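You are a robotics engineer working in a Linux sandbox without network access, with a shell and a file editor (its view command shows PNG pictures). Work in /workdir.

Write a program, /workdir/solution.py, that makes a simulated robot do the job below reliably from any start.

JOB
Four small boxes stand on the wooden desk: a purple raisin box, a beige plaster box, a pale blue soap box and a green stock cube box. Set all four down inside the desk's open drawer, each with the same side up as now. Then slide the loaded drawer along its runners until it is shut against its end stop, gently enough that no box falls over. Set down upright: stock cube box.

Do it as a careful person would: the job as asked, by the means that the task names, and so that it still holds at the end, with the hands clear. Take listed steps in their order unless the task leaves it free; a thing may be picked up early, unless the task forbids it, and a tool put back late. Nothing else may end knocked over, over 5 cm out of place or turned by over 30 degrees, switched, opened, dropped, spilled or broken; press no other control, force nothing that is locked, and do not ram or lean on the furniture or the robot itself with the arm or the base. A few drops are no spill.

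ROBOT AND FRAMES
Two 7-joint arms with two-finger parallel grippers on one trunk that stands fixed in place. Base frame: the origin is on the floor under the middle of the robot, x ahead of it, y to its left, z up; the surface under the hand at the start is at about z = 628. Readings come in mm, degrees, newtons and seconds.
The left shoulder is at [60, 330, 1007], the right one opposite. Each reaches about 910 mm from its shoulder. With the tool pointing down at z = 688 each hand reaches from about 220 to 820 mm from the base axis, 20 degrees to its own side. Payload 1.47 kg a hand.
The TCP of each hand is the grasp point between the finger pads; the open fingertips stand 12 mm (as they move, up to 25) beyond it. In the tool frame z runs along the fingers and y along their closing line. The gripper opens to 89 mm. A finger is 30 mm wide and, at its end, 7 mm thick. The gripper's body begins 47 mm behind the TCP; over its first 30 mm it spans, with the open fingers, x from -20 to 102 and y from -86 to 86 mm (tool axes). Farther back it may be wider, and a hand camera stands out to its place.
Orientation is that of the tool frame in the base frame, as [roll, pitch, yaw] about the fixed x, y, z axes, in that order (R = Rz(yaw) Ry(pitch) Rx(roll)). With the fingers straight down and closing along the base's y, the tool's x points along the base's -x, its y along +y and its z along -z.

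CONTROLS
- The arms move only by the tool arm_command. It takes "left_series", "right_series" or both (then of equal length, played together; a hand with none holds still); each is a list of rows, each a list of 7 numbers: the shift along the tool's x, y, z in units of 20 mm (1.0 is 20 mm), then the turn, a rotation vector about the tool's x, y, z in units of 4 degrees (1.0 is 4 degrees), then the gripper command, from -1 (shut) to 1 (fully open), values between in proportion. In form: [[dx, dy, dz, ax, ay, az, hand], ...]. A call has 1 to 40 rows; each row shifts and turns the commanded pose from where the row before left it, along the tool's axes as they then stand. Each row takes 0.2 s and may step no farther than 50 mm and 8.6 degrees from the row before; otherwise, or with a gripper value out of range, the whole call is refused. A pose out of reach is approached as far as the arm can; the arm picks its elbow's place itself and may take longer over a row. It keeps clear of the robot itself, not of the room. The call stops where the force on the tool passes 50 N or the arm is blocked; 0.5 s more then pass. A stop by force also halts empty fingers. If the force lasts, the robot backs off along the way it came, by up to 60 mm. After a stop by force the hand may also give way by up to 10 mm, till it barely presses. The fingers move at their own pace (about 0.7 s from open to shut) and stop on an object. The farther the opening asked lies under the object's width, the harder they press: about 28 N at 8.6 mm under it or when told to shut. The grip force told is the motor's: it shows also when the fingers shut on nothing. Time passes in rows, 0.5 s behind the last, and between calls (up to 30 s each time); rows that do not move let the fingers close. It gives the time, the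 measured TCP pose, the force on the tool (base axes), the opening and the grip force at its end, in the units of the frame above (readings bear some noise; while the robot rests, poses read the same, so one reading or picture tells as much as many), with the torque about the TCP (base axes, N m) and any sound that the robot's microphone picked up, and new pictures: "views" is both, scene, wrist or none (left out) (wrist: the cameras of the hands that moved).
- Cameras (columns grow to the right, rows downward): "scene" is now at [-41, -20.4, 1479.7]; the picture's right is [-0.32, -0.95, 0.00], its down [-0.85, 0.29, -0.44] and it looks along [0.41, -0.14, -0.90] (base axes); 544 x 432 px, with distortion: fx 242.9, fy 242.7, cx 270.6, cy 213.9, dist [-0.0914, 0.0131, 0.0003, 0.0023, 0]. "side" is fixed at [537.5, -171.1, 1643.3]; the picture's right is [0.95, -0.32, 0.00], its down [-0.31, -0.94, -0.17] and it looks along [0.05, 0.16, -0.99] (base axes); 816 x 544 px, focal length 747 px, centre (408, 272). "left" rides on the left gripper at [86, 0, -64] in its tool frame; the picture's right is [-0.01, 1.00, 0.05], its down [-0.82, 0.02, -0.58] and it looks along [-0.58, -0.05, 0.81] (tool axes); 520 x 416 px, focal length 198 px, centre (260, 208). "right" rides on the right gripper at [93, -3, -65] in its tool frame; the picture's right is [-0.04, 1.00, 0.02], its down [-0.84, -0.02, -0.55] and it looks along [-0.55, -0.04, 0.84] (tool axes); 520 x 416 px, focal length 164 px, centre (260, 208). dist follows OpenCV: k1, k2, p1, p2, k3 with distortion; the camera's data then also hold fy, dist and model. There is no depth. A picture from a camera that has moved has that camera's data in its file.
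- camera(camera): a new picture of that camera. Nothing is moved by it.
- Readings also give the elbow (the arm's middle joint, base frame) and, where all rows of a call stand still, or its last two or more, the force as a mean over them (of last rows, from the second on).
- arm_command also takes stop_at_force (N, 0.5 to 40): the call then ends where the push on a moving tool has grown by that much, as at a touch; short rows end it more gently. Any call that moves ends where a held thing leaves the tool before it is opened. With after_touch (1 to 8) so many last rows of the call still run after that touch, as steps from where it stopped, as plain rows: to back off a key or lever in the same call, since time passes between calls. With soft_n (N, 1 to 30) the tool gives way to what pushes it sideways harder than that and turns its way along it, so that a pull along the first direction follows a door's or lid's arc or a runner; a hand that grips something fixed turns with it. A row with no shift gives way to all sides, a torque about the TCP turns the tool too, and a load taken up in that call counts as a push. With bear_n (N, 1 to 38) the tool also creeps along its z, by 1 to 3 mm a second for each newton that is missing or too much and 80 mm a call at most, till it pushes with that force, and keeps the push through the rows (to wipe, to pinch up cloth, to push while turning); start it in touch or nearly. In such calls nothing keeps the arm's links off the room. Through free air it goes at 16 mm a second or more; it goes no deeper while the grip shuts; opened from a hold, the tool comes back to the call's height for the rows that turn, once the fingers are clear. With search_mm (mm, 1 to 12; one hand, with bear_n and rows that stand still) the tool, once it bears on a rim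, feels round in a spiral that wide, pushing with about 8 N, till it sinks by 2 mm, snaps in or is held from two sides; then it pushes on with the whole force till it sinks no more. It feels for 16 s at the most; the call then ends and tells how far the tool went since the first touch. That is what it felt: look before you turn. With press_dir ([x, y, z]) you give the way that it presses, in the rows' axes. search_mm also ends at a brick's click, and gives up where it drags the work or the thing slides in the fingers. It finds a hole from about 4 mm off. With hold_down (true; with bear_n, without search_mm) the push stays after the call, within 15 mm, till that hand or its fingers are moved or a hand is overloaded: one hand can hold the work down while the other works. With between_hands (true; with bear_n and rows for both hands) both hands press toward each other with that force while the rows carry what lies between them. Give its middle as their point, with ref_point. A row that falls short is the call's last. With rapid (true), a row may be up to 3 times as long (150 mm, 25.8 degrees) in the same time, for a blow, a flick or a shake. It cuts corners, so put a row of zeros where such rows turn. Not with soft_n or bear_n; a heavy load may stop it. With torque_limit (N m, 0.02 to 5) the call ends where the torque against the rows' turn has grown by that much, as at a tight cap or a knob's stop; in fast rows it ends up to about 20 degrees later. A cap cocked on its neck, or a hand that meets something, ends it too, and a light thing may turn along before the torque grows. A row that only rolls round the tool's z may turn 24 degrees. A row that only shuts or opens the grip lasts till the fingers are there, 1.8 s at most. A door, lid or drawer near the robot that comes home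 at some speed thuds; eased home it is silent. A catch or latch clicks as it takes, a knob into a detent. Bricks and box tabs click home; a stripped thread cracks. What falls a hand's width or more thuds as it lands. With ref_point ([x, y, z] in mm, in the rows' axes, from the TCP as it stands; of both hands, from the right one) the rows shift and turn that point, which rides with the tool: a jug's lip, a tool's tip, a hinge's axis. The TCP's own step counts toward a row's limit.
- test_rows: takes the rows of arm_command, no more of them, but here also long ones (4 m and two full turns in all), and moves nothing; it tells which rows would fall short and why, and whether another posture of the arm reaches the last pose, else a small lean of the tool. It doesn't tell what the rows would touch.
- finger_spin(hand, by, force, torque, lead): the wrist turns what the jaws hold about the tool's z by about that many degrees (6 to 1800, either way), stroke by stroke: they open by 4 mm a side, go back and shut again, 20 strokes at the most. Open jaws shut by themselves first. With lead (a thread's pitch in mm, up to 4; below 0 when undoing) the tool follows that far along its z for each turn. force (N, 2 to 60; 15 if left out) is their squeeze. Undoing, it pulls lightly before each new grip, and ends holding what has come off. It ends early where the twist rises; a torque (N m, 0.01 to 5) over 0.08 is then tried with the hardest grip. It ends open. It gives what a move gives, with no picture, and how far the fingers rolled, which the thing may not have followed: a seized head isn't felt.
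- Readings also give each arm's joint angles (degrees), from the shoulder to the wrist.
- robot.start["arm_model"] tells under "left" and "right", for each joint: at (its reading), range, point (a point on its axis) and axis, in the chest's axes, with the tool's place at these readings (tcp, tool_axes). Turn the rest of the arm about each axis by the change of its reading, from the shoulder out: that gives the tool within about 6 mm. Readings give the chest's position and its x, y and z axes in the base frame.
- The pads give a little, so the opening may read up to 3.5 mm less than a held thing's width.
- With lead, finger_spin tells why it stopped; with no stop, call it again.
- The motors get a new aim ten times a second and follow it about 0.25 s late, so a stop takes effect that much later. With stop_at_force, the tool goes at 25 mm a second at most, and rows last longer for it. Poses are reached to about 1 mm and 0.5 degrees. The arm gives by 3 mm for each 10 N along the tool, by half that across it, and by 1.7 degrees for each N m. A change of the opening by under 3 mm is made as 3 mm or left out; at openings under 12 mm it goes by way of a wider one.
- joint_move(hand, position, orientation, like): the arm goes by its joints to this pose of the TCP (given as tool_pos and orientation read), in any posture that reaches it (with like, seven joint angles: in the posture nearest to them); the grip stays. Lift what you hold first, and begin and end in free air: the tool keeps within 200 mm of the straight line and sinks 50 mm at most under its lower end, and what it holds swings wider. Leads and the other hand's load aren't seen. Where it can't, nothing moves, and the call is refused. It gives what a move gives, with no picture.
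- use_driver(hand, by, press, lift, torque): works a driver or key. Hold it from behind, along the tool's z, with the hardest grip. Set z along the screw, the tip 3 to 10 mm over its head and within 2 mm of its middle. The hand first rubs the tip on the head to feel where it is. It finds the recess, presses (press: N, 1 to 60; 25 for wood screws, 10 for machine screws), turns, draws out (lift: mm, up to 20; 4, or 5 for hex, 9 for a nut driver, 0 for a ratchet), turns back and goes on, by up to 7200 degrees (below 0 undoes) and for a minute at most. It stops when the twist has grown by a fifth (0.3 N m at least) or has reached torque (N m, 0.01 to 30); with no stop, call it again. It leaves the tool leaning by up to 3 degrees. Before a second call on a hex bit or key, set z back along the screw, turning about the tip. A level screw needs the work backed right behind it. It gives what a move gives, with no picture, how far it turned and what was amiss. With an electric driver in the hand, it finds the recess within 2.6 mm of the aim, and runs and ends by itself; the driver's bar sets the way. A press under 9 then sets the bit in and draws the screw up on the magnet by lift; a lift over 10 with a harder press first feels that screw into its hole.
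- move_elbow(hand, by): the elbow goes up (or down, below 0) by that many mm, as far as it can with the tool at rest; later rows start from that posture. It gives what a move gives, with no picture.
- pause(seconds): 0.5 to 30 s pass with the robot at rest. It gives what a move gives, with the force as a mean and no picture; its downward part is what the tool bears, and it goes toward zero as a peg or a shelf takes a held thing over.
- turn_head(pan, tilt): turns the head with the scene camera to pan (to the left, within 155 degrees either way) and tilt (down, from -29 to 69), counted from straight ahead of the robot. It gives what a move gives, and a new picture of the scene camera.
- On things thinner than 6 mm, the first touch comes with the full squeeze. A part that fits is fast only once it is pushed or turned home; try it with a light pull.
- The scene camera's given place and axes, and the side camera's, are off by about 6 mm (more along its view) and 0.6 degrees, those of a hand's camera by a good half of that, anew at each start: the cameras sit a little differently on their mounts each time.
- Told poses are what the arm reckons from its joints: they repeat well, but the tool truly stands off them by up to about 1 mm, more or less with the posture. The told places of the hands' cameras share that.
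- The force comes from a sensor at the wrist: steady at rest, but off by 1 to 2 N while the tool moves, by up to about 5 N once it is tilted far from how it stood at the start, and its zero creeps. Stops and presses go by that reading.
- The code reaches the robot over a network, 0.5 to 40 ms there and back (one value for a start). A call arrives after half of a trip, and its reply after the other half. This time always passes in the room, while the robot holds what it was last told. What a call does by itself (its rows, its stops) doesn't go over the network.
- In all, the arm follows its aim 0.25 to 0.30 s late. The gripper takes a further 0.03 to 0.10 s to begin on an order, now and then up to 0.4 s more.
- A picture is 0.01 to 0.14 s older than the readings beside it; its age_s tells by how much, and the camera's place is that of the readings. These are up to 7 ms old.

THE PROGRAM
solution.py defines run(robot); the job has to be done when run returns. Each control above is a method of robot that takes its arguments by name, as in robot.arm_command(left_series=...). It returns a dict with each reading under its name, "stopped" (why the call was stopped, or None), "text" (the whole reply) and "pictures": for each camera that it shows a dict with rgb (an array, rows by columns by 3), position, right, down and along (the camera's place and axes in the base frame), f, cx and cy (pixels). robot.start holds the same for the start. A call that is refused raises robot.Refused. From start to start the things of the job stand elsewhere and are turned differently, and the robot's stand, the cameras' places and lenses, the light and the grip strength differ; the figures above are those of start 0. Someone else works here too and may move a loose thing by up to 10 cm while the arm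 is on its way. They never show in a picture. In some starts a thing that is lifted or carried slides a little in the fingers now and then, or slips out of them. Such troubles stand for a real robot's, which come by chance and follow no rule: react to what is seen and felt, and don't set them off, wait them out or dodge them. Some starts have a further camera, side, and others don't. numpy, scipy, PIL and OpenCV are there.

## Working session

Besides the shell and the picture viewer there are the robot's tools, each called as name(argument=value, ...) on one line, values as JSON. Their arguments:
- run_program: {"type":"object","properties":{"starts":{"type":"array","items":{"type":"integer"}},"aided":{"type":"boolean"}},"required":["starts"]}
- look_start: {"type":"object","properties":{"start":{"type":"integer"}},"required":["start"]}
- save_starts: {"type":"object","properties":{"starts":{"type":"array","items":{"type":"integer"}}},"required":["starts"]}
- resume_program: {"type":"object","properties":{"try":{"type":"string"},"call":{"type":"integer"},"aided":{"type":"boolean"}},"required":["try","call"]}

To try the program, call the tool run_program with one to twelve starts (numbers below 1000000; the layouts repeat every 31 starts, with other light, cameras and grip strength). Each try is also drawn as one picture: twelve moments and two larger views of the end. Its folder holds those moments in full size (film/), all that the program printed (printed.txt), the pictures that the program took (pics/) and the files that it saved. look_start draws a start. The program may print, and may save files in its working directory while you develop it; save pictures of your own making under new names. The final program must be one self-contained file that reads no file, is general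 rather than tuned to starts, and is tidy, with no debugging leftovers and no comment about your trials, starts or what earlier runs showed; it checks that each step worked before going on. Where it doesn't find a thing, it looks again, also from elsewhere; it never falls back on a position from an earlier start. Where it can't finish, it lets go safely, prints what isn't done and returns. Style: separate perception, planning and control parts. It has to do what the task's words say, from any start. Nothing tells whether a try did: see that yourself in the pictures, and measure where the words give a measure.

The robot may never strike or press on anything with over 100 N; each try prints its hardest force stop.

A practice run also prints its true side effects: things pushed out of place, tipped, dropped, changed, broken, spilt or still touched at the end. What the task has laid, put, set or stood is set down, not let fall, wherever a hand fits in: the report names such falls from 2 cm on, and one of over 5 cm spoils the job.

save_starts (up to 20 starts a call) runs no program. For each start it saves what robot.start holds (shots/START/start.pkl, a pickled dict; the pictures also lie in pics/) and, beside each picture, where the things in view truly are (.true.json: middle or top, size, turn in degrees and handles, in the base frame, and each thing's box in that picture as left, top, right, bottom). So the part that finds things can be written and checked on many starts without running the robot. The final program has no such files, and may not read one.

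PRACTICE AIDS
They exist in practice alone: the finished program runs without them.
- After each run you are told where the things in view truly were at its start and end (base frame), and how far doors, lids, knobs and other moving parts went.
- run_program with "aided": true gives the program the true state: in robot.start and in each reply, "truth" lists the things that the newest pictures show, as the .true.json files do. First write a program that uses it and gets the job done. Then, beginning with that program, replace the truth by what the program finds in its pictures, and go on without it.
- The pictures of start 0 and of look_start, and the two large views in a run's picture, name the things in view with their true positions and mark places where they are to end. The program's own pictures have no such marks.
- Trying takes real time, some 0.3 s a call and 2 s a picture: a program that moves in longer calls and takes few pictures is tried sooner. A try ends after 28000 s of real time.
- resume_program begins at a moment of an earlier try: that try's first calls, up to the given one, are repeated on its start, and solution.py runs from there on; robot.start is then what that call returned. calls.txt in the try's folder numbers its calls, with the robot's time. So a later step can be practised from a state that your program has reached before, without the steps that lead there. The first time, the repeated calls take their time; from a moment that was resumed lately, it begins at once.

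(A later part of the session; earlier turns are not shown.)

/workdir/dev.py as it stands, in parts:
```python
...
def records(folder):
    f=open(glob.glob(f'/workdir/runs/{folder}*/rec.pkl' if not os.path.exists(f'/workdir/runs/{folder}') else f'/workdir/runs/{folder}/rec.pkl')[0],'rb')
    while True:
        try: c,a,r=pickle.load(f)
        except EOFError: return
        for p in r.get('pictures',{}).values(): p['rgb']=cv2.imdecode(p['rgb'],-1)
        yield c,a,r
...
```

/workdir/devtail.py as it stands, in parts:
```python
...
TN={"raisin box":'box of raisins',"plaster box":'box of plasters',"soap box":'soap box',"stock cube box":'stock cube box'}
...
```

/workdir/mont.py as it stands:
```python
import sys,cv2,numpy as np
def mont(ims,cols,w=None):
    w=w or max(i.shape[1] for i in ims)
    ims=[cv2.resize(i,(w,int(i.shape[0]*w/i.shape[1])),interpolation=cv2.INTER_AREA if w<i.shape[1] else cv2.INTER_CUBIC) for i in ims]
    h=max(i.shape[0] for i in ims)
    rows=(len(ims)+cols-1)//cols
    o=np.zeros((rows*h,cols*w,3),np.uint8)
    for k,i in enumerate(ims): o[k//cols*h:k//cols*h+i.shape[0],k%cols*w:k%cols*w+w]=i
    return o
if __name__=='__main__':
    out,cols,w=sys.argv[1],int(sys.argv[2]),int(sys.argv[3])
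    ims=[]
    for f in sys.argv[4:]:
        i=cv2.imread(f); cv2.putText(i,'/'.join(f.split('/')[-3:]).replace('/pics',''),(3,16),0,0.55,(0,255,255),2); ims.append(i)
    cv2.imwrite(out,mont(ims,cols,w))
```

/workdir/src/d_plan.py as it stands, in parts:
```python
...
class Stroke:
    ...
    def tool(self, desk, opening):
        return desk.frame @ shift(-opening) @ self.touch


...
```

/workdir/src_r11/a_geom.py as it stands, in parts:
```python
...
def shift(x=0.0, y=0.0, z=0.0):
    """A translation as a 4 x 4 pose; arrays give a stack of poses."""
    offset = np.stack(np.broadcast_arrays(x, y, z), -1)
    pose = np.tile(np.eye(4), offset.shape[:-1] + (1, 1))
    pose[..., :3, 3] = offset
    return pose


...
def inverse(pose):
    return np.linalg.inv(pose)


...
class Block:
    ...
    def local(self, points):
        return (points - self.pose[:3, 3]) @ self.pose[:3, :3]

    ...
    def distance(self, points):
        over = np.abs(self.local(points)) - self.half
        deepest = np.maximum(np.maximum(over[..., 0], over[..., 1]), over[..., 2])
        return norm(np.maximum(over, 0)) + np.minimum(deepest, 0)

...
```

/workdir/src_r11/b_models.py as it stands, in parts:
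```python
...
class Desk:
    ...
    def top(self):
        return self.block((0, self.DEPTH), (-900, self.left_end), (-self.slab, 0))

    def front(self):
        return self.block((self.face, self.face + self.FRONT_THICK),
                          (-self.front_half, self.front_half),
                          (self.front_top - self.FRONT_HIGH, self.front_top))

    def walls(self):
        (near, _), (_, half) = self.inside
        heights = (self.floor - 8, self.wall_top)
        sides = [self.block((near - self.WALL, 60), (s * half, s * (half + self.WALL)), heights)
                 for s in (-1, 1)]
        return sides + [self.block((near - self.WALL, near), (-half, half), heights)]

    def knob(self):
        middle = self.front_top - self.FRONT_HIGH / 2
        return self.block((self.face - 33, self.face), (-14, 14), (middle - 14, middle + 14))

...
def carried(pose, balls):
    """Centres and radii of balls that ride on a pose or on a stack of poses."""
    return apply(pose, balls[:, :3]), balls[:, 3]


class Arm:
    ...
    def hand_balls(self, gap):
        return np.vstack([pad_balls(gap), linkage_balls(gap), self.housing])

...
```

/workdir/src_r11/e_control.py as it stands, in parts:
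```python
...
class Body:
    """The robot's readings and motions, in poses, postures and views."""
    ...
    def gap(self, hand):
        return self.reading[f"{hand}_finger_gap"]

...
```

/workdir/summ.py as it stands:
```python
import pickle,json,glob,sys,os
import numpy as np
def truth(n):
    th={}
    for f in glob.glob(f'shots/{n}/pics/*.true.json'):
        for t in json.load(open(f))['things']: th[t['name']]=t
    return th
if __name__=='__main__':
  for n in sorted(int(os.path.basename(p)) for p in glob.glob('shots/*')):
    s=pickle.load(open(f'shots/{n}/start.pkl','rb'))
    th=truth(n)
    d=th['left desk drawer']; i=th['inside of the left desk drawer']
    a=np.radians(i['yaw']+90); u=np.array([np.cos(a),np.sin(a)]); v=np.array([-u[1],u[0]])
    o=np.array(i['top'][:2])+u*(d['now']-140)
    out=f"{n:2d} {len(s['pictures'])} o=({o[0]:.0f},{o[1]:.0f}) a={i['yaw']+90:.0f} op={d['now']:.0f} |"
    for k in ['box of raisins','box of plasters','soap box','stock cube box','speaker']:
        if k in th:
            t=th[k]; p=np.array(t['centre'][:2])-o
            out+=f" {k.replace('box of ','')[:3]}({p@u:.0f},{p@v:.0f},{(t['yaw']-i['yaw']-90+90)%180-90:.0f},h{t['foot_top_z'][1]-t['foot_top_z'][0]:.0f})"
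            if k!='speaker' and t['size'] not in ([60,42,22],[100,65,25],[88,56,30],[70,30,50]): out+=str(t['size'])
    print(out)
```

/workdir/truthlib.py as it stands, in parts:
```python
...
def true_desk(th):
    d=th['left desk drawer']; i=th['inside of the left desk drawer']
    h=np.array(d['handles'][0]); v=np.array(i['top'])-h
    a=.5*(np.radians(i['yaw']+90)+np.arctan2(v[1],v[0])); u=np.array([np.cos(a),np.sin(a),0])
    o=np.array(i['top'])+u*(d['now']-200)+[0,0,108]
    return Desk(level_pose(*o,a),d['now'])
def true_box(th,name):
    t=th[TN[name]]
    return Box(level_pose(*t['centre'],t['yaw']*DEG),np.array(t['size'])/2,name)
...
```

```bash
cd /workdir && cat src/f_job.py devtail.py
```

```text
class Motions:
    """Moves one hand at a time along planned ways, and does the steps that touch things."""

    def __init__(self, body, scene):
        self.body, self.scene = body, scene
        self.planner = Planner(body.arms, scene)
        self.hand = None    # the one at work

    def plan(self, as_parked=False):
        """The planner, told where the arms are, or that the working one can make way."""
        planner, now = self.planner, self.body.posture(self.hand)
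        planner.working = self.hand
        planner.idle = {hand: self.body.posture(hand) for hand in HANDS}
        if as_parked:
            planner.idle[self.hand] = [*planner.rest_postures(self.hand, now), now][0]
        return planner

    def travel(self, postures, grasp=None):
        """Goes to the first of the postures that has a clear way. Gives its index, or None."""
        body, hand = self.body, self.hand
        balls = (self.planner.laden_balls(grasp, body.gap(hand)) if grasp
                 else body.arms[hand].hand_balls(body.gap(hand)))
        for index, goal in enumerate(postures):
            for _ in range(3):
                planner, now = self.plan(), body.posture(hand)
                obstacles = planner.everything(hand)
                if planner.room(hand, now[None], balls, obstacles)[0] < -15:
                    say('stuck', hand)  #DEV
                    return None
                path = planner.path(hand, now, goal, balls, obstacles)
                if path is None:
                    say('no path', hand)  #DEV
                    break
                if self._follow(path, grasp):
                    return index
        return None

    def _follow(self, path, grasp):
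        """Tells whether the arm kept near enough to the path to go it to the end."""
        body, hand = self.body, self.hand
        for q in path:
            stopped = body.swing(hand, q)
            if grasp:
                self._keep(grasp)
            if stopped:
                raise Trouble(f"the {hand} arm was stopped on its way: {stopped}")
            if np.abs(body.posture(hand) - q).max() > 4 * DEG: say('off', np.degrees(body.posture(hand) - q).round(), q is path[-1])  #DEV
            if np.abs(body.posture(hand) - q).max() > 6 * DEG and q is not path[-1]:
                return False
        return True

    def park(self):
        now = self.body.posture(self.hand)
        postures = self.plan().rest_postures(self.hand, now)
        parked = any(np.abs(q - now).max() < 4 * DEG for q in postures)
        return parked or self.travel(postures) is not None

    def use(self, hand):
        if hand != self.hand:
            self.park()
            self.hand = hand

    def view(self, eye, xs, ys, z):
        """A view of a level rectangle from near the eye, both in the desk frame, or None."""
        body, desk, hand = self.body, self.scene.desk, self.hand
        targets = desk.to_base(np.array(grid(np.linspace(*xs, 6), np.linspace(*ys, 6), [z])).T)
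        postures = self.plan().viewpoints(hand, body.posture(hand), body.first_views[hand],
                                          desk.to_base(eye), targets)
        return None if self.travel(postures[:3]) is None else body.look(hand)

    def _hover(self, hand, box, reach, least_share):
        """Goes above a box and looks at it. Gives the reach, corrected by what was seen."""
        self.use(hand)
        planned = box.pose
        if self.travel([reach.posture]) is None:
            raise Trouble(f"there is no clear way to the {box.name}")
        self._check(box, least_share)
        correction = box.pose @ inverse(planned)
        return replace(reach, tool=correction @ reach.tool, above=correction @ reach.above)

    def _check(self, box, least_share):
        view = self.body.look(self.hand)
        confirmed = self.scene.confirms(view, box, least_share)
        view.drop_image()
        dev_errors(self.scene, [box])  #DEV
        if not confirmed and least_share > 0:
            self.scene.lost(box)
            raise Trouble(f"the {box.name} does not show where it was expected")

    def _sink(self, goal, speed, force):
        """Goes down to a pose or till it touches, and gives the height that is left."""
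        self.body.slide(self.hand, goal, speed, stop_at_force=force)
        return self.body.tool(self.hand)[2, 3] - goal[2, 3]

    def _let_go(self, reach, gap):
        """Opens the fingers this far, and takes them up and away."""
        self.body.set_gap(self.hand, gap)
        self.body.slide(self.hand, np.array([reach.above, reach.standoff]), 70)
        self.body.set_gap(self.hand, FULL_GAP)

    def _keep(self, grasp):
        if not self.body.holds(self.hand):
            raise Trouble(f"the {grasp.box.name} slipped out of the fingers")

    def grip(self, grasp, least_share):
        body, hand, box = self.body, grasp.hand, grasp.box
        reach = self._hover(hand, box, grasp.reach, least_share)
        try:
            body.set_gap(hand, grasp.gap)
            body.slide(hand, reach.above)
            if self._sink(reach.tool, 25, 6) > 3:
                raise Trouble(f"the fingers met something on their way round the {box.name}")
            self._check(box, least_share - 0.1)
            unloaded = body.force(hand)
            body.squeeze(hand, grasp.width, GRIP_FORCES[box.name])
            say('grip', body.gap(hand), round(grasp.width, 1), body.reading[hand + '_grip_force'], body.force(hand))  #DEV
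            jammed = norm((body.force(hand) - unloaded)[:2]) > 8
            if jammed or not body.holds(hand) or body.gap(hand) > grasp.width + 4:
                raise Trouble(f"the fingers did not close on the {box.name} as expected")
        except Trouble:
            self._let_go(reach, grasp.gap)
            raise
        self.scene.taken(box)
        way_out = self.scene.desk.way_out(box)
        if way_out.any():
            body.slide(hand, shift(*way_out) @ body.tool(hand), 25, stop_at_force=10)
        if box.askew:
            body.slide(hand, shift(*way_out) @ reach.above, 25, stop_at_force=10)

    def _carry(self, grasp, places):
        """Takes the gripped box to above one of the places, and gives that place."""
        body, hand = self.body, self.hand
        self._keep(grasp)
        for place in places:
            way = self.plan().carry(grasp, body.posture(hand), body.tool(hand), place)
            if way is not None:
                stopped = body.slide(hand, way[0], 50) or body.slide(hand, way[1:], 130)
                self._keep(grasp)
                if stopped:
                    raise Trouble(f"the {hand} arm was stopped on its way: {stopped}")
                if (np.abs(body.tool(hand) - way[-1]) < (0.05, 0.05, 0.05, 5)).all():
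                    return place
                say('carry fell short')  #DEV
                break
        say('carry by joints')  #DEV
        body.slide(hand, shift(z=45) @ body.tool(hand), 50)
        self._keep(grasp)
        index = self.travel([place.reach.posture for place in places], grasp)
        if index is None:
            raise Trouble(f"there is no clear way for the {grasp.box.name}")
        body.slide(hand, places[index].reach.above)
        return places[index]

    def put(self, grasp, places):
        """Sets the gripped box down, by touch, at the first of the places that takes it."""
        body, hand, places = self.body, self.hand, places[:8]
        while places:
            place = self._carry(grasp, places)
            dev_held(self, grasp)  #DEV
            over, below = body.tool(hand), shift(z=-8) @ place.reach.tool
            if self._sink(shift(z=14) @ place.reach.tool, 25, 5) < 2:
                left = self._sink(below, 7, 3)
            else:
                self._keep(grasp)
                left = self._sink(below, 7, 6)      # a box that hangs askew is pressed level
            say('set', round(left - 8, 1), body.force(hand), body.gap(hand))  #DEV
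            if left < 28 and body.holds(hand):
                self._let_go(place.reach, release_gap(grasp.width))
                self.scene.placed(place.box)
                return self._check(place.box, 0.7)
            body.slide(hand, over, 60)
            self._keep(grasp)
            places.remove(place)
        raise Trouble(f"something is in the way of the {grasp.box.name}")

    def drag(self, drag):
        body, hand = self.body, drag.hand
        reach = self._hover(hand, drag.box, drag.reach, 0.55)
        body.set_gap(hand, drag.GAP)
        body.slide(hand, reach.above)
        on_top = 1 < self._sink(shift(z=-8) @ reach.tool, 7, 3) < 15
        if on_top:
            now = body.tool(hand)
            body.slide(hand, drag.move @ now, 20, bear_n=5, press_dir=(-now[2, :3]).tolist())
        body.slide(hand, shift(z=45) @ body.tool(hand), 60)
        body.set_gap(hand, FULL_GAP)
        if not on_top:
            raise Trouble(f"the fingertips did not land on the {drag.box.name}")

    def push(self, stroke):
        """Does a stroke, and tells whether the drawer's end stop was felt."""
        body, hand, desk = self.body, stroke.hand, self.scene.desk
        inward = desk.frame[:3, 0]

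        def opening():
            return (stroke.tool(desk, 0) - body.tool(hand))[:3, 3] @ inward

        def pressure():
            return (unloaded - body.force(hand)) @ inward

        body.slide(hand, stroke.tool(desk, desk.opening + stroke.LEAD), 40)
        unloaded, at_stop = body.force(hand), False
        body.slide(hand, stroke.tool(desk, desk.opening - 8), 15, stop_at_force=40)
        body.slide(hand, stroke.tool(desk, max(stroke.until, 15)), 25,
                   stop_at_force=float(np.clip(45 - pressure(), 8, 25)))
        enough = min(max(pressure(), 0) + 12, 46)
        say('pushed', round(opening(), 1), round(pressure(), 1))  #DEV
        for _ in range(0 if stroke.until else 4):
            before = opening()
            stopped = body.slide(hand, stroke.tool(desk, before - 28), 4,
                                 stop_at_force=float(np.clip(enough - pressure(), 4, 40)))
            say('end', round(opening(), 1), round(pressure(), 1), bool(stopped), 'heard' in body.reading['text'])  #DEV
            if before - opening() < 1.5 or opening() < -15:
                at_stop = bool(stopped) and abs(opening()) < 15
                break
        self.scene.drawer_moved(0.0 if at_stop else opening())
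        body.slide(hand, stroke.tool(desk, opening() + 40), 40)
        return at_stop


# ======================================================================================
# The job
# ======================================================================================

class Job:
    # In the desk frame: where to look from, and the x range, y range and height to look at.
    SURVEY = [((50, 150, 340), (-200, 330), (-100, 300), 0),
              ((-120, 30, 300), (-300, 50), (-230, 230), -40),
              ((270, 170, 300), (0, 350), (-100, 290), 0)]
    FRONT_VIEW = ((-220, 30, 160), (-120, 50), (-230, 230), -40)
    ELSEWHERE = np.array([(0, 0, 0), (-70, 60, -50), (20, -90, 40), (-60, -40, 90)])

    def __init__(self, robot):
        self.body, self.scene = Body(robot), Scene()
        self.motions = Motions(self.body, self.scene)
        self.hands = self.motions.planner.hands
        self.approaches, self.drags = Counter(), Counter()     # so far, for each box
        self.dead_ends, self.shut = 0, False

    def run(self):
        self.find_desk()
        self.choose_hands()
        self.load_drawer()
        self.shut_drawer()

    def find_desk(self):
        views = list(self.body.first_views.values())
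        for pans, least_score in (((), 1.6), ((0, 35, -35), 1.5), ((80, -80), 1.25)):
            views += [self.body.look_around(pan, 55) for pan in pans]
            if self.scene.locate_desk(views) > least_score:
                dev_errors(self.scene, [])  #DEV
                return
        raise Trouble("the desk with the open drawer was not found")

    def choose_hands(self):
        """Parks the farther arm, and leaves the nearer one at work."""
        body, desk, motions = self.body, self.scene.desk, self.motions
        middle, furniture = desk.to_base([60, 100, 0]), Obstacles(desk.keep_out())
        for hand in sorted(HANDS, key=lambda h: norm(body.arms[h].shoulder - middle)):
            balls = body.arms[hand].hand_balls(FULL_GAP)
            if motions.planner.room(hand, body.posture(hand)[None], balls, furniture)[0] > 0:
                motions.hand = hand
                if not self.hands or motions.park():
                    self.hands.append(hand)
        if not self.hands:
            raise Trouble("neither arm has room to move")
        motions.hand = self.hands[0]

    def survey(self, spot=None):
        """Looks the desk and the drawer over, again from elsewhere while a box is missing.

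        A spot where a box was lost, or showed only doubtfully, is also looked at from close by.
        """
        for round_, offset in enumerate(self.ELSEWHERE):
            sights = [(eye + offset, *sight) for eye, *sight in self.SURVEY]
            if round_ and self.scene.doubtful:
                spot = self.scene.desk.beneath(self.scene.doubtful[0].middle)
            if spot is not None:
                x, y, z = spot
                eyes = level_pose(*spot, round_ + np.arange(3) * 120 * DEG) @ shift(140, 0, 215)
                sights += [(eye[:3, 3], (x - 110, x + 110), (y - 110, y + 110), z) for eye in eyes]
            views = [view for sight in sights if (view := self.motions.view(*sight))]
            if len(views) > 1:
                self.scene.survey(views, 0.73 - 0.07 * round_)
                dev_errors(self.scene, self.scene.boxes.values())  #DEV
                for view in views:
                    view.drop_image()
                if not self.scene.missing():
                    return
            elif len(self.hands) > 1:
                self.motions.use(other(self.motions.hand))

    def load_drawer(self):
        """Stores box after box, till a survey shows them all in the drawer."""
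        scene, spot = self.scene, None
        for _ in range(14):
            try:
                self.survey(spot if scene.missing() else None)
                self.leave_wedged()
                if not scene.waiting() or self.dead_ends > 2:
                    break
                for _ in range(8):
                    if not (scene.waiting() and self.store_one()):
                        break
            except Trouble as trouble:
                print(f"Looking again, as {trouble}.")
                say('TROUBLE', trouble)  #DEV
                spot = scene.desk.beneath(self.body.tool(self.motions.hand)[:3, 3])
                self.free_hand()
        if scene.missing() or not all(map(scene.desk.shuts_over, scene.boxes.values())):
            raise Trouble("not all boxes could be stored")

    def leave_wedged(self):
        """A box that fell into the drawer right side up stays there, unless it is easy to grip."""
        scene, planner = self.scene, self.motions.plan(as_parked=True)
        for box in filter(scene.lies_right, scene.waiting()):
            grasps = planner.grasps(box, scene.neighbours(box))
            if not grasps or grasps[0].reach.cost > 4:
                print(f"The {box.name} is left where it lies in the drawer.")
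                scene.placed(box)

    def store_one(self):
        """Stores the easiest box, or else prepares one. Tells whether the scene is still known."""
        planner = self.motions.plan(as_parked=True)
        order = planner.pick_order()
        cost = order[0][0].reach.cost if order else np.inf
        for box in self.scene.waiting() if cost > 7 else ():
            if box.rolls_needed or box.askew or self.scene.desk.holds(box):
                regrasp = not order and planner.regrasp(box)
                if regrasp:
                    say('regrasp')  #DEV
                    self.move_box(*regrasp)
                    return True
            elif self.drags[box.name] < 2:
                for hand in self.hands:
                    drag = planner.drag(hand, box, min(cost - 3, 8))
                    if drag:
                        say('drag', box.name, hand, round(cost, 1), drag.move[:3, 3], drag.reach.tool[:3, 2])  #DEV
                        self.drags[box.name] += 1
                        self.motions.drag(drag)
                        return False
        if not order:
            self.dead_ends += 1
            if self.dead_ends == 2:
                self.scene.set_down.clear()     # so the drawer is packed anew
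            raise Trouble("no box can be gripped and given a place")
        self.move_box(order[0][0], planner.arrange(order + planner.stand_ins(order)))
        return True

    def move_box(self, grasp, places):
        """Where close looks keep doubting a box that surveys find, they are trusted less."""
        name = grasp.box.name
        say('plan', grasp.box.name, grasp.hand, 'cost %.1f tilt %.0f gap %.0f' % (grasp.reach.cost, np.degrees(np.arccos(-grasp.reach.tool[2, 2].clip(-1, 1))), grasp.gap), 'rolls' * bool(grasp.box.rolls_needed))  #DEV
        self.approaches[name] += 1
        self.motions.grip(grasp, 0.95 - 0.25 * self.approaches[name])
        self.approaches[name] = 0
        self.motions.put(grasp, places)

    def free_hand(self):
        """Opens the working hand; what it still holds is first lowered onto what lies beneath."""
        body, hand = self.body, self.motions.hand
        if body.holds(hand):
            now = body.tool(hand)
            if not body.slide(hand, shift(z=-250) @ now, 25, stop_at_force=5):
                raise Trouble("there is nothing beneath the box to set it on")
            body.set_gap(hand, release_gap(body.gap(hand)))
            body.slide(hand, now, 60)
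        body.set_gap(hand, FULL_GAP)

    def shut_drawer(self):
        body, scene, motions = self.body, self.scene, self.motions
        for offset in self.ELSEWHERE:
            planner = motions.plan(as_parked=True)
            strokes = planner.best_strokes(body.posture(motions.hand))
            if not strokes:
                raise Trouble("the drawer's face is out of reach")
            motions.use(strokes[0].hand)
            body.set_gap(motions.hand, 0)
            index = motions.travel([stroke.posture for stroke in strokes[:8]])
            if index is None:
                raise Trouble("there is no clear way to the drawer's face")
            say('stroke', strokes[index].hand, strokes[index].until, round(strokes[index].cost, 1), strokes[index].touch[:3, 2:].T.round(1).ravel())  #DEV
            at_stop = motions.push(strokes[index])
            body.set_gap(motions.hand, FULL_GAP)
            eye, *sight = self.FRONT_VIEW
            view = motions.view(eye + offset / 3, *sight) or body.look("scene")
            scene.measure_opening(view)
            say('opening seen', scene.desk.opening, at_stop)  #DEV
            if at_stop and scene.desk.opening < 40:
                self.shut = True
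                return
        raise Trouble("the drawer does not come to its end stop")

    def withdraw(self):
        if self.hands:
            self.free_hand()
            self.motions.park()

    def left_to_do(self):
        stored = [box.name for box in self.scene.stored()]
        steps = [f"the {name} is not right side up in the drawer"
                 for name in BOX_SIZES if name not in stored]
        return steps + ([] if self.shut else ["the drawer is not shut"])


def run(robot):
    job = Job(robot)
    dev_begin(job)  #DEV
    for step in (job.run, job.withdraw):
        try:
            step()
        except Trouble as trouble:
            print(f"Giving up, as {trouble}.")
    left = job.left_to_do()
    print(f"Not done: {'; '.join(left)}." if left else "All four boxes are in the shut drawer.")


import pickle, time
DEV = {}
TN={"raisin box":'box of raisins',"plaster box":'box of plasters',"soap box":'soap box',"stock cube box":'stock cube box'}
def say(*a):
    if 'f' in DEV:
        with np.printoptions(precision=1, suppress=True, legacy='1.25'):
            print(f"[{DEV['job'].body.reading['t']:.0f} #{DEV['n']}]", *a, file=DEV['f'], flush=True)
def dev_take(reply):
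    t = reply.get('truth') or []
    for x in (t['things'] if isinstance(t, dict) else t): DEV['th'][x['name']] = x
def dev_save(control, arguments, reply):
    r = dict(reply); r['pictures'] = {c: dict(p, rgb=cv2.imencode('.png', np.asarray(p['rgb']))[1]) for c, p in (reply.get('pictures') or {}).items() if c != 'side'}
    pickle.dump((control, arguments, r), DEV['rec']); DEV['rec'].flush()
def dev_begin(job):
    replay = getattr(job.body.robot, 'replay', None) if 'replay' in dir(job.body.robot) else None
    DEV.update(job=job, f=replay or open('say.txt', 'w'), th={}, n=0, rec=open('/dev/null' if replay else 'rec.pkl', 'wb'))
    dev_take(job.body.robot.start); dev_save('start', {}, job.body.robot.start)
    call = job.body._call
    def logged(control, **arguments):
        DEV['n'] += 1
        try: s = call(control, **arguments)
        except Trouble as e:
            dev_save(control, arguments, {'refused': str(e)}); say('REFUSED', e); raise
        dev_take(job.body.reading); dev_save(control, arguments, job.body.reading)
        text = job.body.reading['text']
        if s and 'as much as was asked' not in s: say('STOP', control, s[:150])
        if 'heard' in text: say('HEARD', text[text.index('heard'):][:80].split('\n')[0])
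        return s
    job.body._call = logged
def dev_errors(scene, boxes):
    th = DEV.get('th')
    if not th: return
    out = []
    for b in boxes:
        t = th.get(TN[b.name])
        if t: out.append(f"{b.name[:3]} {norm(b.middle - t['centre']):.1f}/{(np.degrees(heading(b.pose)) - t['yaw'] + 90) % 180 - 90:.0f}" + (f" TILT{t['tilt']}" if t['tilt'] > 2 else ''))
    if out: say('  err', *out)
def dev_held(m, grasp):
    body, hand = m.body, m.hand
    if 'dev_drop' in globals(): dev_drop(m, grasp)
    if not DEV.get('th'): return
    body._call("camera", camera=hand); t = DEV['th'][TN[grasp.box.name]]
    say('  held', (np.array(t['centre']) - (body.tool(hand) @ grasp.load.pose)[:3, 3]), t['tilt'])
```

```bash
cd /workdir && ls; ls runs* tries* 2>/dev/null | tail -30; cat dev.py t20.py t21.py rep.sh; cat t26.py t29.py t35.py
```

```text
aided_job.py
bconf.py
bconf2.py
bdesk.py
bench.py
bench_make.py
blater.py
bsum.py
build.sh
bwrong.py
bwrong2.py
bwrong3.py
dev.py
devbag.py
devdrop.py
devexp.py
devtail.py
ed.py
meas.py
meas2.py
mont.py
pics
reach.py
rep.sh
runs
shots
solution.py
src
src_bak1
src_bak2
src_bak3
src_r11
src_r9
start0
summ.py
t1.py
t10.py
t11.py
t12.py
t13.py
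t14.py
t15.py
t16.py
t17.py
t18.py
t19.py
t2.py
t20.py
t21.py
t22.py
t23.py
t24.py
t25.py
t26.py
t27.py
t28.py
t29.py
t3.py
t30.py
t31.py
t32.py
t33.py
t34.py
t35.py
t36.py
t37.py
t38.py
t4.py
t5.py
t6.py
t7.py
t8.py
t9.py
tbag.py
tplan.py
truthlib.py
tsim.py
v
vox.pkl
011_start153
011_start155
012_start147
013_start147
014_start147
014_start23
014_start54
015_start147
015_start23
016_start147
017_start147
018_start156
018_start157
018_start158
018_start159
018_start160
018_start161
018_start162
018_start163
018_start164
018_start165
018_start166
018_start178
019_start147
019_start178
020_start147
020_start178
020_start209
021_start147
021_start209
import pickle,time,glob,json,sys,os
for f in sorted(glob.glob('/workdir/'+os.environ.get('SRC','src')+'/[a-f]_*.py')): exec(compile(open(f).read(),f,'exec'))
exec(open('/workdir/devtail.py').read())
from summ import truth
np.set_printoptions(precision=1,suppress=True,linewidth=200)
exec(open('/workdir/truthlib.py').read())
def start(n): return pickle.load(open(f'/workdir/shots/{n}/start.pkl','rb'))
from types import SimpleNamespace as NS
from mont import mont
LOGS={int(p.split('start')[1].split('/')[0]):p for p in sorted(glob.glob('/workdir/runs/00[4-9]_*/log.pkl'))}
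def body(n): return Body(NS(start=start(n)))
def start_views(n,side=False):
    B=body(n); return B,[B.view(c,p) for c,p in B.robot.start['pictures'].items() if side or c!='side']
def load(n,tags=None):
    L=pickle.load(open(LOGS[n] if n in LOGS else n,'rb'))
    st=dict(L[0][3]); st['pictures']={l[1]:l[2] for l in L if l[0]=='start'}
    B=Body(NS(start=st)); out=[]
    for tag,c,p,r,th in L:
        if c=='side' or tags and tag.split()[0] not in tags: continue
        B.reading.update(r); v=B.view(c,p); v.tag=tag; v.camera=c; v.th=th; out.append(v)
    return B,out
def bgr(v): return np.ascontiguousarray(np.clip(v.rgb[...,::-1],0,255).astype(np.uint8))
def derr(d,t):
    m=inverse(t.frame)@d.frame; return np.r_[m[:3,3],np.degrees(np.arctan2(m[1,0],m[0,0])),d.opening-t.opening]

def draw(v,traces,things=(),k=2):
    im=cv2.resize(np.clip(v.rgb[...,::-1],0,255).astype(np.uint8),None,fx=k,fy=k,interpolation=cv2.INTER_CUBIC)
    f=lambda p:tuple(int(x) for x in np.round((p+.5)*k-.5))
    for t in traces:
        if t.view is not v: continue
        m=v.project(edge_points(t.thing)[t.index])
        for p,q,a,su in zip(m,t.pixels,t.agrees(),t.sureness):
            if not a and su>.3: cv2.line(im,f(p),f(q),(255,0,255))
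            cv2.circle(im,f(p),1,(0,255,0) if a else (0,0,255),-1)
    for b in things:
        c=v.project(b.at(CORNERS))
        for i,j in EDGES: cv2.line(im,f(c[i]),f(c[j]),(255,255,0),1,cv2.LINE_AA)
    return im
def berr(b,t):
    return np.r_[b.middle-t.middle,(np.degrees(heading(b.pose)-heading(t.pose))+90)%180-90,2*(b.half-t.half)]
CC={'veneer':(0,110,200),'lining':(0,200,230),'dark':(50,50,50),'purple':(255,0,200),'maroon':(0,0,255),'blue':(255,100,0),'green':(0,255,0),'paper':(255,255,120)}
def classes(v):
    im=sum(v.shares[k][...,None]*np.array(c) for k,c in CC.items())+(1-v.share(CC))[...,None]*255
    return (im*(.4+.6*cv2.resize(np.float32(v.unmasked),tuple(v.size)))[...,None]).astype(np.uint8)

def records(folder):
    f=open(glob.glob(f'/workdir/runs/{folder}*/rec.pkl' if not os.path.exists(f'/workdir/runs/{folder}') else f'/workdir/runs/{folder}/rec.pkl')[0],'rb')
    while True:
        try: c,a,r=pickle.load(f)
        except EOFError: return
        for p in r.get('pictures',{}).values(): p['rgb']=cv2.imdecode(p['rgb'],-1)
        yield c,a,r
class Diverged(BaseException): pass
class Replay:
    class Refused(Exception): pass
    def __init__(self,folder,until=1e9,out=sys.stdout):
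        self.it=records(folder); self.start=next(self.it)[2]; self.replay=out; self.n=0; self.until=until
    def __getattr__(self,name):
        def call(**kw):
            self.n+=1
            c,a,r=next(self.it,(None,0,0))
            if c!=name or self.n>self.until: raise Diverged(self.n)
            if 'refused' in r: raise self.Refused(r['refused'])
            return r
        return call
def replay(folder,until=1e9,quiet=False):
    try: run(Replay(folder,until,open('/dev/null','w') if quiet else sys.stdout))
    except Diverged as e: print('stopped at',e)
    return DEV['job']
def rec_views(folder):
    it=records(folder); st=next(it)[2]; B=Body(NS(start=st)); th={}
    def take(r):
        t=r.get('truth') or []
        for x in (t['things'] if isinstance(t,dict) else t): th[x['name']]=x
    take(st)
    def gen():
        for n,(c,a,r) in enumerate(it,1):
            B.reading.update(r); take(r)
            if c=='camera':
                v=B.view(a['camera'],r['pictures'][a['camera']]); v.n=n; v.camera=a['camera']; v.th=dict(th); yield v
    return B,gen()
from dev import *
f,a,b=sys.argv[1],int(sys.argv[2]),int(sys.argv[3]); d=None; th={}
for n,(c,k,r) in enumerate(records(f)):
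    t=r.get('truth') or []
    for x in (t['things'] if isinstance(t,dict) else t): th[x['name']]=x
    if d is None and 'left desk drawer' in th: d=true_desk(th)
    if a<=n<=b and 'refused' not in r:
        h=k.get('hand') or ('left' if 'left_series' in k else 'right' if 'right_series' in k else None)
        if h: p=np.array(r[h+'_tool_pos']); print(n,c,r['t'],d.local(p) if d else p,np.array(r[h+'_orientation']),r[h+'_finger_gap'],r[h+'_grip_force'],r[h+'_force'],len(k.get(h+'_series',[])),(r['stopped'] or '')[:100])
from dev import *
M=[]
for a in sys.argv[2:]:
    f,ns=a.split(':'); ns=list(map(int,ns.split(',')))
    B,vs=rec_views(f)
    for v in vs:
        if v.n in ns: im=bgr(v); cv2.putText(im,f'{f[9:]}#{v.n}',(4,18),0,.6,(0,255,255),2); M.append(im)
cv2.imwrite('v/a.png',mont(M,int(sys.argv[1])))
#!/bin/bash
# unusual lines of the runs of one batch
for d in $(ls -d /workdir/runs/$1* | sort -V); do echo "== $(basename $d)"; python - $d <<'P'
import sys,re
for l in open(sys.argv[1]+'/say.txt'):
    w=l.split(); k=w[2]; num=[float(x) for x in re.findall(r'-?\d+\.?\d*',l.split(']',1)[1])]
    show=True
    if k=='found': show='True' in l or num[0]<.6
    elif k=='side': show=True
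    elif k=='err': show='TILT' in l or max(num[::2])>3
    elif k=='plan': show=num[0]>5 or 'rolls' in l
    elif k=='confirm': show=num[0]<.3 or num[2]>7
    elif k=='grip': show=abs(num[0]-num[1]+1)>3 or num[2]<6 or max(map(abs,num[3:]))>4
    elif k=='held': show=max(map(abs,num[:3]))>9 or num[3]>9
    elif k=='set': show=not -3<num[0]<10
    elif k=='off': show=max(map(abs,num))>20
    elif k=='stroke': show=num[1]>3
    elif k=='pushed': show=num[1]>14
    elif k=='end': show=abs(num[0])>5 or 'True' not in l
    elif k=='HEARD': show=False
    elif k=='opening': show='True' in l and num[0]>24
    if show: print(l.rstrip()[:170])
P
done
import glob,re,sys
for f in sorted(glob.glob(f'runs/{sys.argv[1]}*/say.txt')):
    o={}
    for l in open(f):
        w=l.split()
        if w[2]=='plan': n=w[3][:3]
        if w[2]=='grip': o.setdefault(n,[]).append(f'{w[3]}/{w[4]}/{w[5]}')
    print(f[5:17],' | '.join(f'{k} '+' '.join(v) for k,v in sorted(o.items(),reverse=True)))
from dev import *
# replay up to a call, and store the planner's state
for a in sys.argv[1:]:
    f,n=a.split(':'); job=replay(f,until=int(n),quiet=True); sc=job.scene; sc.traces=[]; sc.prints={}
    P=job.motions.plan(as_parked=True); pickle.dump((P,job.hands,job.motions.hand),open(f'v/state_{f[9:]}_{n}.pkl','wb'))
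from bench import *
M=[]
for a in sys.argv[1:]:
    f,end,name=a.split(':'); end=int(end); name=[k for k in TN if k.startswith(name)][0]
    B,vs=rec_views(f); vs=(v for v in vs if v.camera in HANDS); V=list(itertools.islice(vs,3))
    t=true_desk(V[-1].th); sc=Scene(); sc.desk=Desk(t.frame,t.opening); sc.survey(V,.7); W=[]
    for v in vs:
        W=(W+[v])[-3:]
        if v.n==end: break
    bx={n:true_box(v.th,n) for n in TN}; b=bx[name]
    for v in W: v.sort_colours(sc.desk)
    tr=sc._fit(W,sc.desk,list(bx.values()),(8,5,3)); print(a,support(tr,b),berr(b,true_box(v.th,name)))
    for v in W:
        p=v.project(b.at(CORNERS)); c=p.mean(0); r=max(np.abs(p-c).max()*1.4,25); z=125/r
        A=np.float32([[z,0,125-z*c[0]],[0,z,125-z*c[1]]])
        im,cl=(cv2.warpAffine(x,A,(250,250),flags=cv2.INTER_CUBIC) for x in (bgr(v),classes(v)))
        for t in tr:
            if t.view is v and t.thing is b:
                for q,e,ok,s in zip(v.project(edge_points(b)[t.index]),t.pixels,t.agrees(),t.sureness):
                    P=lambda q:tuple((z*(q-c)+125).astype(int).tolist())
                    if not ok and s>.3: cv2.line(im,P(q),P(e),(255,0,255))
                    cv2.circle(im,P(q),1,(0,255,0) if ok else (0,0,255),-1)
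        cv2.putText(im,a,(4,14),0,.45,(0,255,255),1); M+=[im,cl]
cv2.imwrite('v/a.png',mont(M,6))
```

```bash
cd /workdir && cat runs/021_start147/say.txt | cut -c1-260 | grep -v "  err\|found\| off " | sed -n 1,90p
```

```text
[0 #0] desk 0.73 0.19 90 [ 568.6 1048.1  740.4    1.3  197.4]
[0 #0] desk 0.76 0.0 69 [470.  990.  740.    2.3 100. ]
[0 #0] desk 0.82 0.12 127 [459.1 845.  740.1   0.6  55.8]
[0 #0] desk 0.79 0.06 146 [470.3 920.6 740.    0.8 117.4]
[16 #9] desk 1.78 0.78 416 [ 655.  -103.5  741.     0.8  202.9]
[16 #9] desk 0.94 0.1 191 [442.2 864.9 740.    0.6  51.6]
[16 #9] desk 0.93 0.23 82 [594.3 958.9 739.5   1.7 101.7]
[16 #9] desk 1.25 0.57 207 [819.4 459.6 739.5  -0.8   9.1]
[84 #67] plan stock cube box left cost 0.0 tilt 0 gap 62 
[100 #75] confirm stock cube box 1.0 80 0.9
[108 #80] confirm stock cube box 1.0 80 1.3
[114 #84] grip 28.8 29.8 10.6 [-1.3  0.8  3.5]
[124 #87]   held [ 0.1 -0.7 -1.3] 0
[133 #89] set 1.1 [0.2 0.1 0. ] 28.8
[139 #94] confirm stock cube box 0.95 80 1.6
[139 #94] plan plaster box right cost 0.8 tilt 14 gap 89 
[180 #132] confirm plaster box 0.78 73 2.3
[187 #137] confirm plaster box 0.66 74 1.6
[193 #141] grip 64.3 65.1 7.8 [0.  0.7 0.1]
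[202 #144]   held [0.1 0.5 0.4] 0
[212 #146] set -0.1 [-0.1  0.6  0.2] 64.3
[217 #151] confirm plaster box 0.96 72 1.4
[217 #151] plan raisin box left cost 1.5 tilt 7 gap 89 
[253 #189] confirm raisin box 1.0 74 0.4
[260 #194] confirm raisin box 0.99 80 1.2
[262 #196] grip 59.5 60.6 10.7 [0.2 0.3 0.8]
[273 #200]   held [0.6 0.7 0.7] 0
[278 #202] set -0.1 [0.1 0.6 0.6] 59.5
[284 #207] confirm raisin box 1.0 38 1.2
[284 #207] plan soap box right cost 2.0 tilt 21 gap 88 
[315 #239] confirm soap box 1.0 68 0.5
[323 #244] confirm soap box 0.81 68 0.9
[326 #246] grip 55.9 56.1 16.9 [-0.4  1.2 -0.2]
[328 #247] STOP arm_command stopped in row 4 (right hand): the held thing left the tool; the commanded pose is now the measured one
[328 #247] TROUBLE the soap box slipped out of the fingers
[379 #301] side soap box [ 0.  0. -1.] [([0, 0, -1], -0.18), ([0, 0, -1], -0.19), ([0, 0, 1], -0.27), ([0, 0, 1], -0.24)]
[379 #301] regrasp
[379 #301] plan soap box right cost 1.0 tilt 14 gap 89 rolls
[403 #311] confirm soap box 0.86 80 1.9
[410 #316] confirm soap box 0.86 80 1.8
[414 #318] grip 55.9 57.8 17.2 [-0.4  0.3 -0.2]
[423 #321]   held [ 2.4 -2.  -2.7] 93
[428 #323] set 2.1 [-0.6  1.4  1.4] 55.9
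[433 #328] confirm soap box 0.88 80 7.0
[433 #328] regrasp
[433 #328] plan soap box right cost 3.3 tilt 36 gap 89 rolls
[452 #339] confirm soap box 0.64 72 2.7
[452 #339] TROUBLE the soap box does not show where it was expected
[501 #395] side soap box [ 0. -1.  0.] [([0, 1, 0], 0.12), ([0, 1, 0], 0.07), ([0, -1, 0], 0.16), ([0, -1, 0], 0.14)]
[501 #395] plan soap box right cost 0.6 tilt 69 gap 89 rolls
[524 #409] confirm soap box 0.8 60 2.6
[533 #414] confirm soap box 0.06 48 7.4
[538 #417] TROUBLE the soap box does not show where it was expected
[586 #472] side soap box [0. 1. 0.] [([0, 1, 0], 0.15), ([0, 1, 0], 0.11), ([0, -1, 0], 0.13), ([0, -1, 0], 0.11)]
[586 #472] plan soap box right cost 13.6 tilt 56 gap 89 rolls
[607 #482] confirm soap box 0.72 71 1.1
[616 #487] confirm soap box 0.64 36 1.8
[620 #489] STOP arm_command stopped in row 2 (right hand): the held thing left the tool; the commanded pose is now the measured one
[625 #493] grip 39.1 57.2 0.1 [0.  2.8 0.8]
[630 #496] TROUBLE the fingers did not close on the soap box as expected
[656 #526] plan soap box right cost 3.3 tilt 36 gap 89 rolls
[662 #531] confirm soap box 0.7 71 12.9
[672 #536] confirm soap box 0.67 21 13.2
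[675 #538] grip 56.9 57.0 16.2 [-0.3  0.9  0.6]
[685 #541]   held [ 0.5  1.3 -5.9] 177
[692 #543] set 57.0 [-3.5 -0.5  2.5] 56.9
[704 #547]   held [ 0.5  0.7 -5.6] 177
[710 #549] set 56.9 [-2.2  0.9  1.6] 56.9
[712 #550] TROUBLE something is in the way of the soap box
[777 #618] side soap box [ 0.  0. -1.] [([0, 0, -1], -0.14), ([0, 0, -1], -0.14), ([0, 0, 1], -0.21), ([0, 0, 1], -0.2)]
[777 #618] regrasp
[777 #618] plan soap box right cost 10.9 tilt 11 gap 70 rolls
[792 #625] confirm soap box 0.98 53 3.1
[800 #630] confirm soap box 0.8 45 2.6
[804 #632] grip 56.9 57.8 16.6 [-0.6  0.7  0.1]
[823 #636]   held [-0.1  7.8  0.1] 89
[828 #638] set -1.1 [-0.2  4.9  1.7] 56.4
[834 #643] confirm soap box 0.86 80 10.9
[834 #643] TROUBLE the soap box does not show where it was expected
[883 #697] side soap box [ 0. -1.  0.] [([0, 1, 0], 0.05), ([0, 1, 0], 0.04), ([0, -1, 0], 0.21), ([0, -1, 0], 0.23)]
[883 #697] plan soap box left cost 1.7 tilt 62 gap 89 rolls
[918 #719] confirm soap box 1.0 64 3.6
[928 #724] confirm soap box 0.97 38 2.2
[932 #726] grip 56.4 57.5 18.9 [ 0.1 -0.3  0.2]
[942 #729]   held [1.  1.3 1. ] 1
[951 #731] set 3.2 [-0.5  0.8  1.4] 55.9
[956 #736] confirm soap box 1.0 68 4.4
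[1019 #786] stroke left 0.0 2.0 [  0.7   0.   -0.7  -9.8 128.2 -85.9]
[1261 #790] pushed 19.3 12.1
[1343 #791] end 9.6 1.1 True False
```

```bash
cd /workdir && cat > t39.py <<'E'
from dev import *
it=records('021_start147'); st=next(it)[2]; B=Body(NS(start=st)); th={}
for n,(c,a,r) in enumerate(it,1):
    if 'refused' in r: continue
    B.reading.update(r)
    t=r.get('truth') or []
    for x in (t['things'] if isinstance(t,dict) else t): th[x['name']]=x
    if n in (543,549):
        d=true_desk(th); T=B.tool('right'); balls=B.arms['right'].hand_balls(B.gap('right'))
        print(n,(inverse(d.frame)@T).round(2))
        for dz in (0,-20,-40,-57):
            c_,r_=carried(shift(z=dz)@T,balls)
            for nm,b in [('top',d.top()),('front',d.front()),('knob',d.knob())]+[('wall',w) for w in d.walls()]+[(k,true_box(th,k)) for k in TN if k!='soap box']:
                g=b.distance(c_)-r_
                if g.min()<10: print('  ',dz,nm,round(g.min(),1),balls[g.argmin()],d.local(c_[g.argmin()]))
E
python t39.py
```

```text
543 [[ -0.    1.    0.  -64.7]
 [  0.6  -0.    0.8  18.6]
 [  0.8   0.   -0.6 -20.3]
 [  0.    0.    0.    1. ]]
   0 top 1.7 [  0.   68.2 -55.   11. ] [  3.1 -26.1  12.7]
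   -20 top -14.1 [  0.   68.2 -55.   11. ] [  3.1 -26.1  -7.3]
   -40 top -10.7 [  0.   68.2 -55.   11. ] [  3.1 -26.1 -27.3]
   -57 top 2.5 [  0.   55.3 -69.   11. ] [ -9.9 -37.3 -36.2]
   -57 wall 7.7 [  0.  -68.2 -55.   11. ] [-133.3  -25.5  -45.5]
   -57 plaster box 8.6 [-46.  -7. -91.  14.] [-72.2 -82.  -60.9]
549 [[ -0.    1.    0.  -63.9]
 [  0.6  -0.    0.8  11.5]
 [  0.8   0.   -0.6 -20.4]
 [  0.    0.    0.    1. ]]
   0 top 1.6 [  0.   54.5 -39.6   9. ] [ -9.9 -20.6   3.8]
   -20 top -14.7 [  0.   68.2 -55.   11. ] [  3.7 -33.1  -6.9]
   -40 top -11.1 [  0.   68.2 -55.   11. ] [  3.7 -33.1 -26.9]
   -57 top 1.8 [  0.   55.3 -69.   11. ] [ -9.4 -44.3 -35.8]
   -57 wall 8.2 [  0.  -68.2 -55.   11. ] [-132.8  -32.5  -45.8]
   -57 plaster box 8.8 [-46.  -7. -91.  14.] [-71.5 -89.  -60.7]
```

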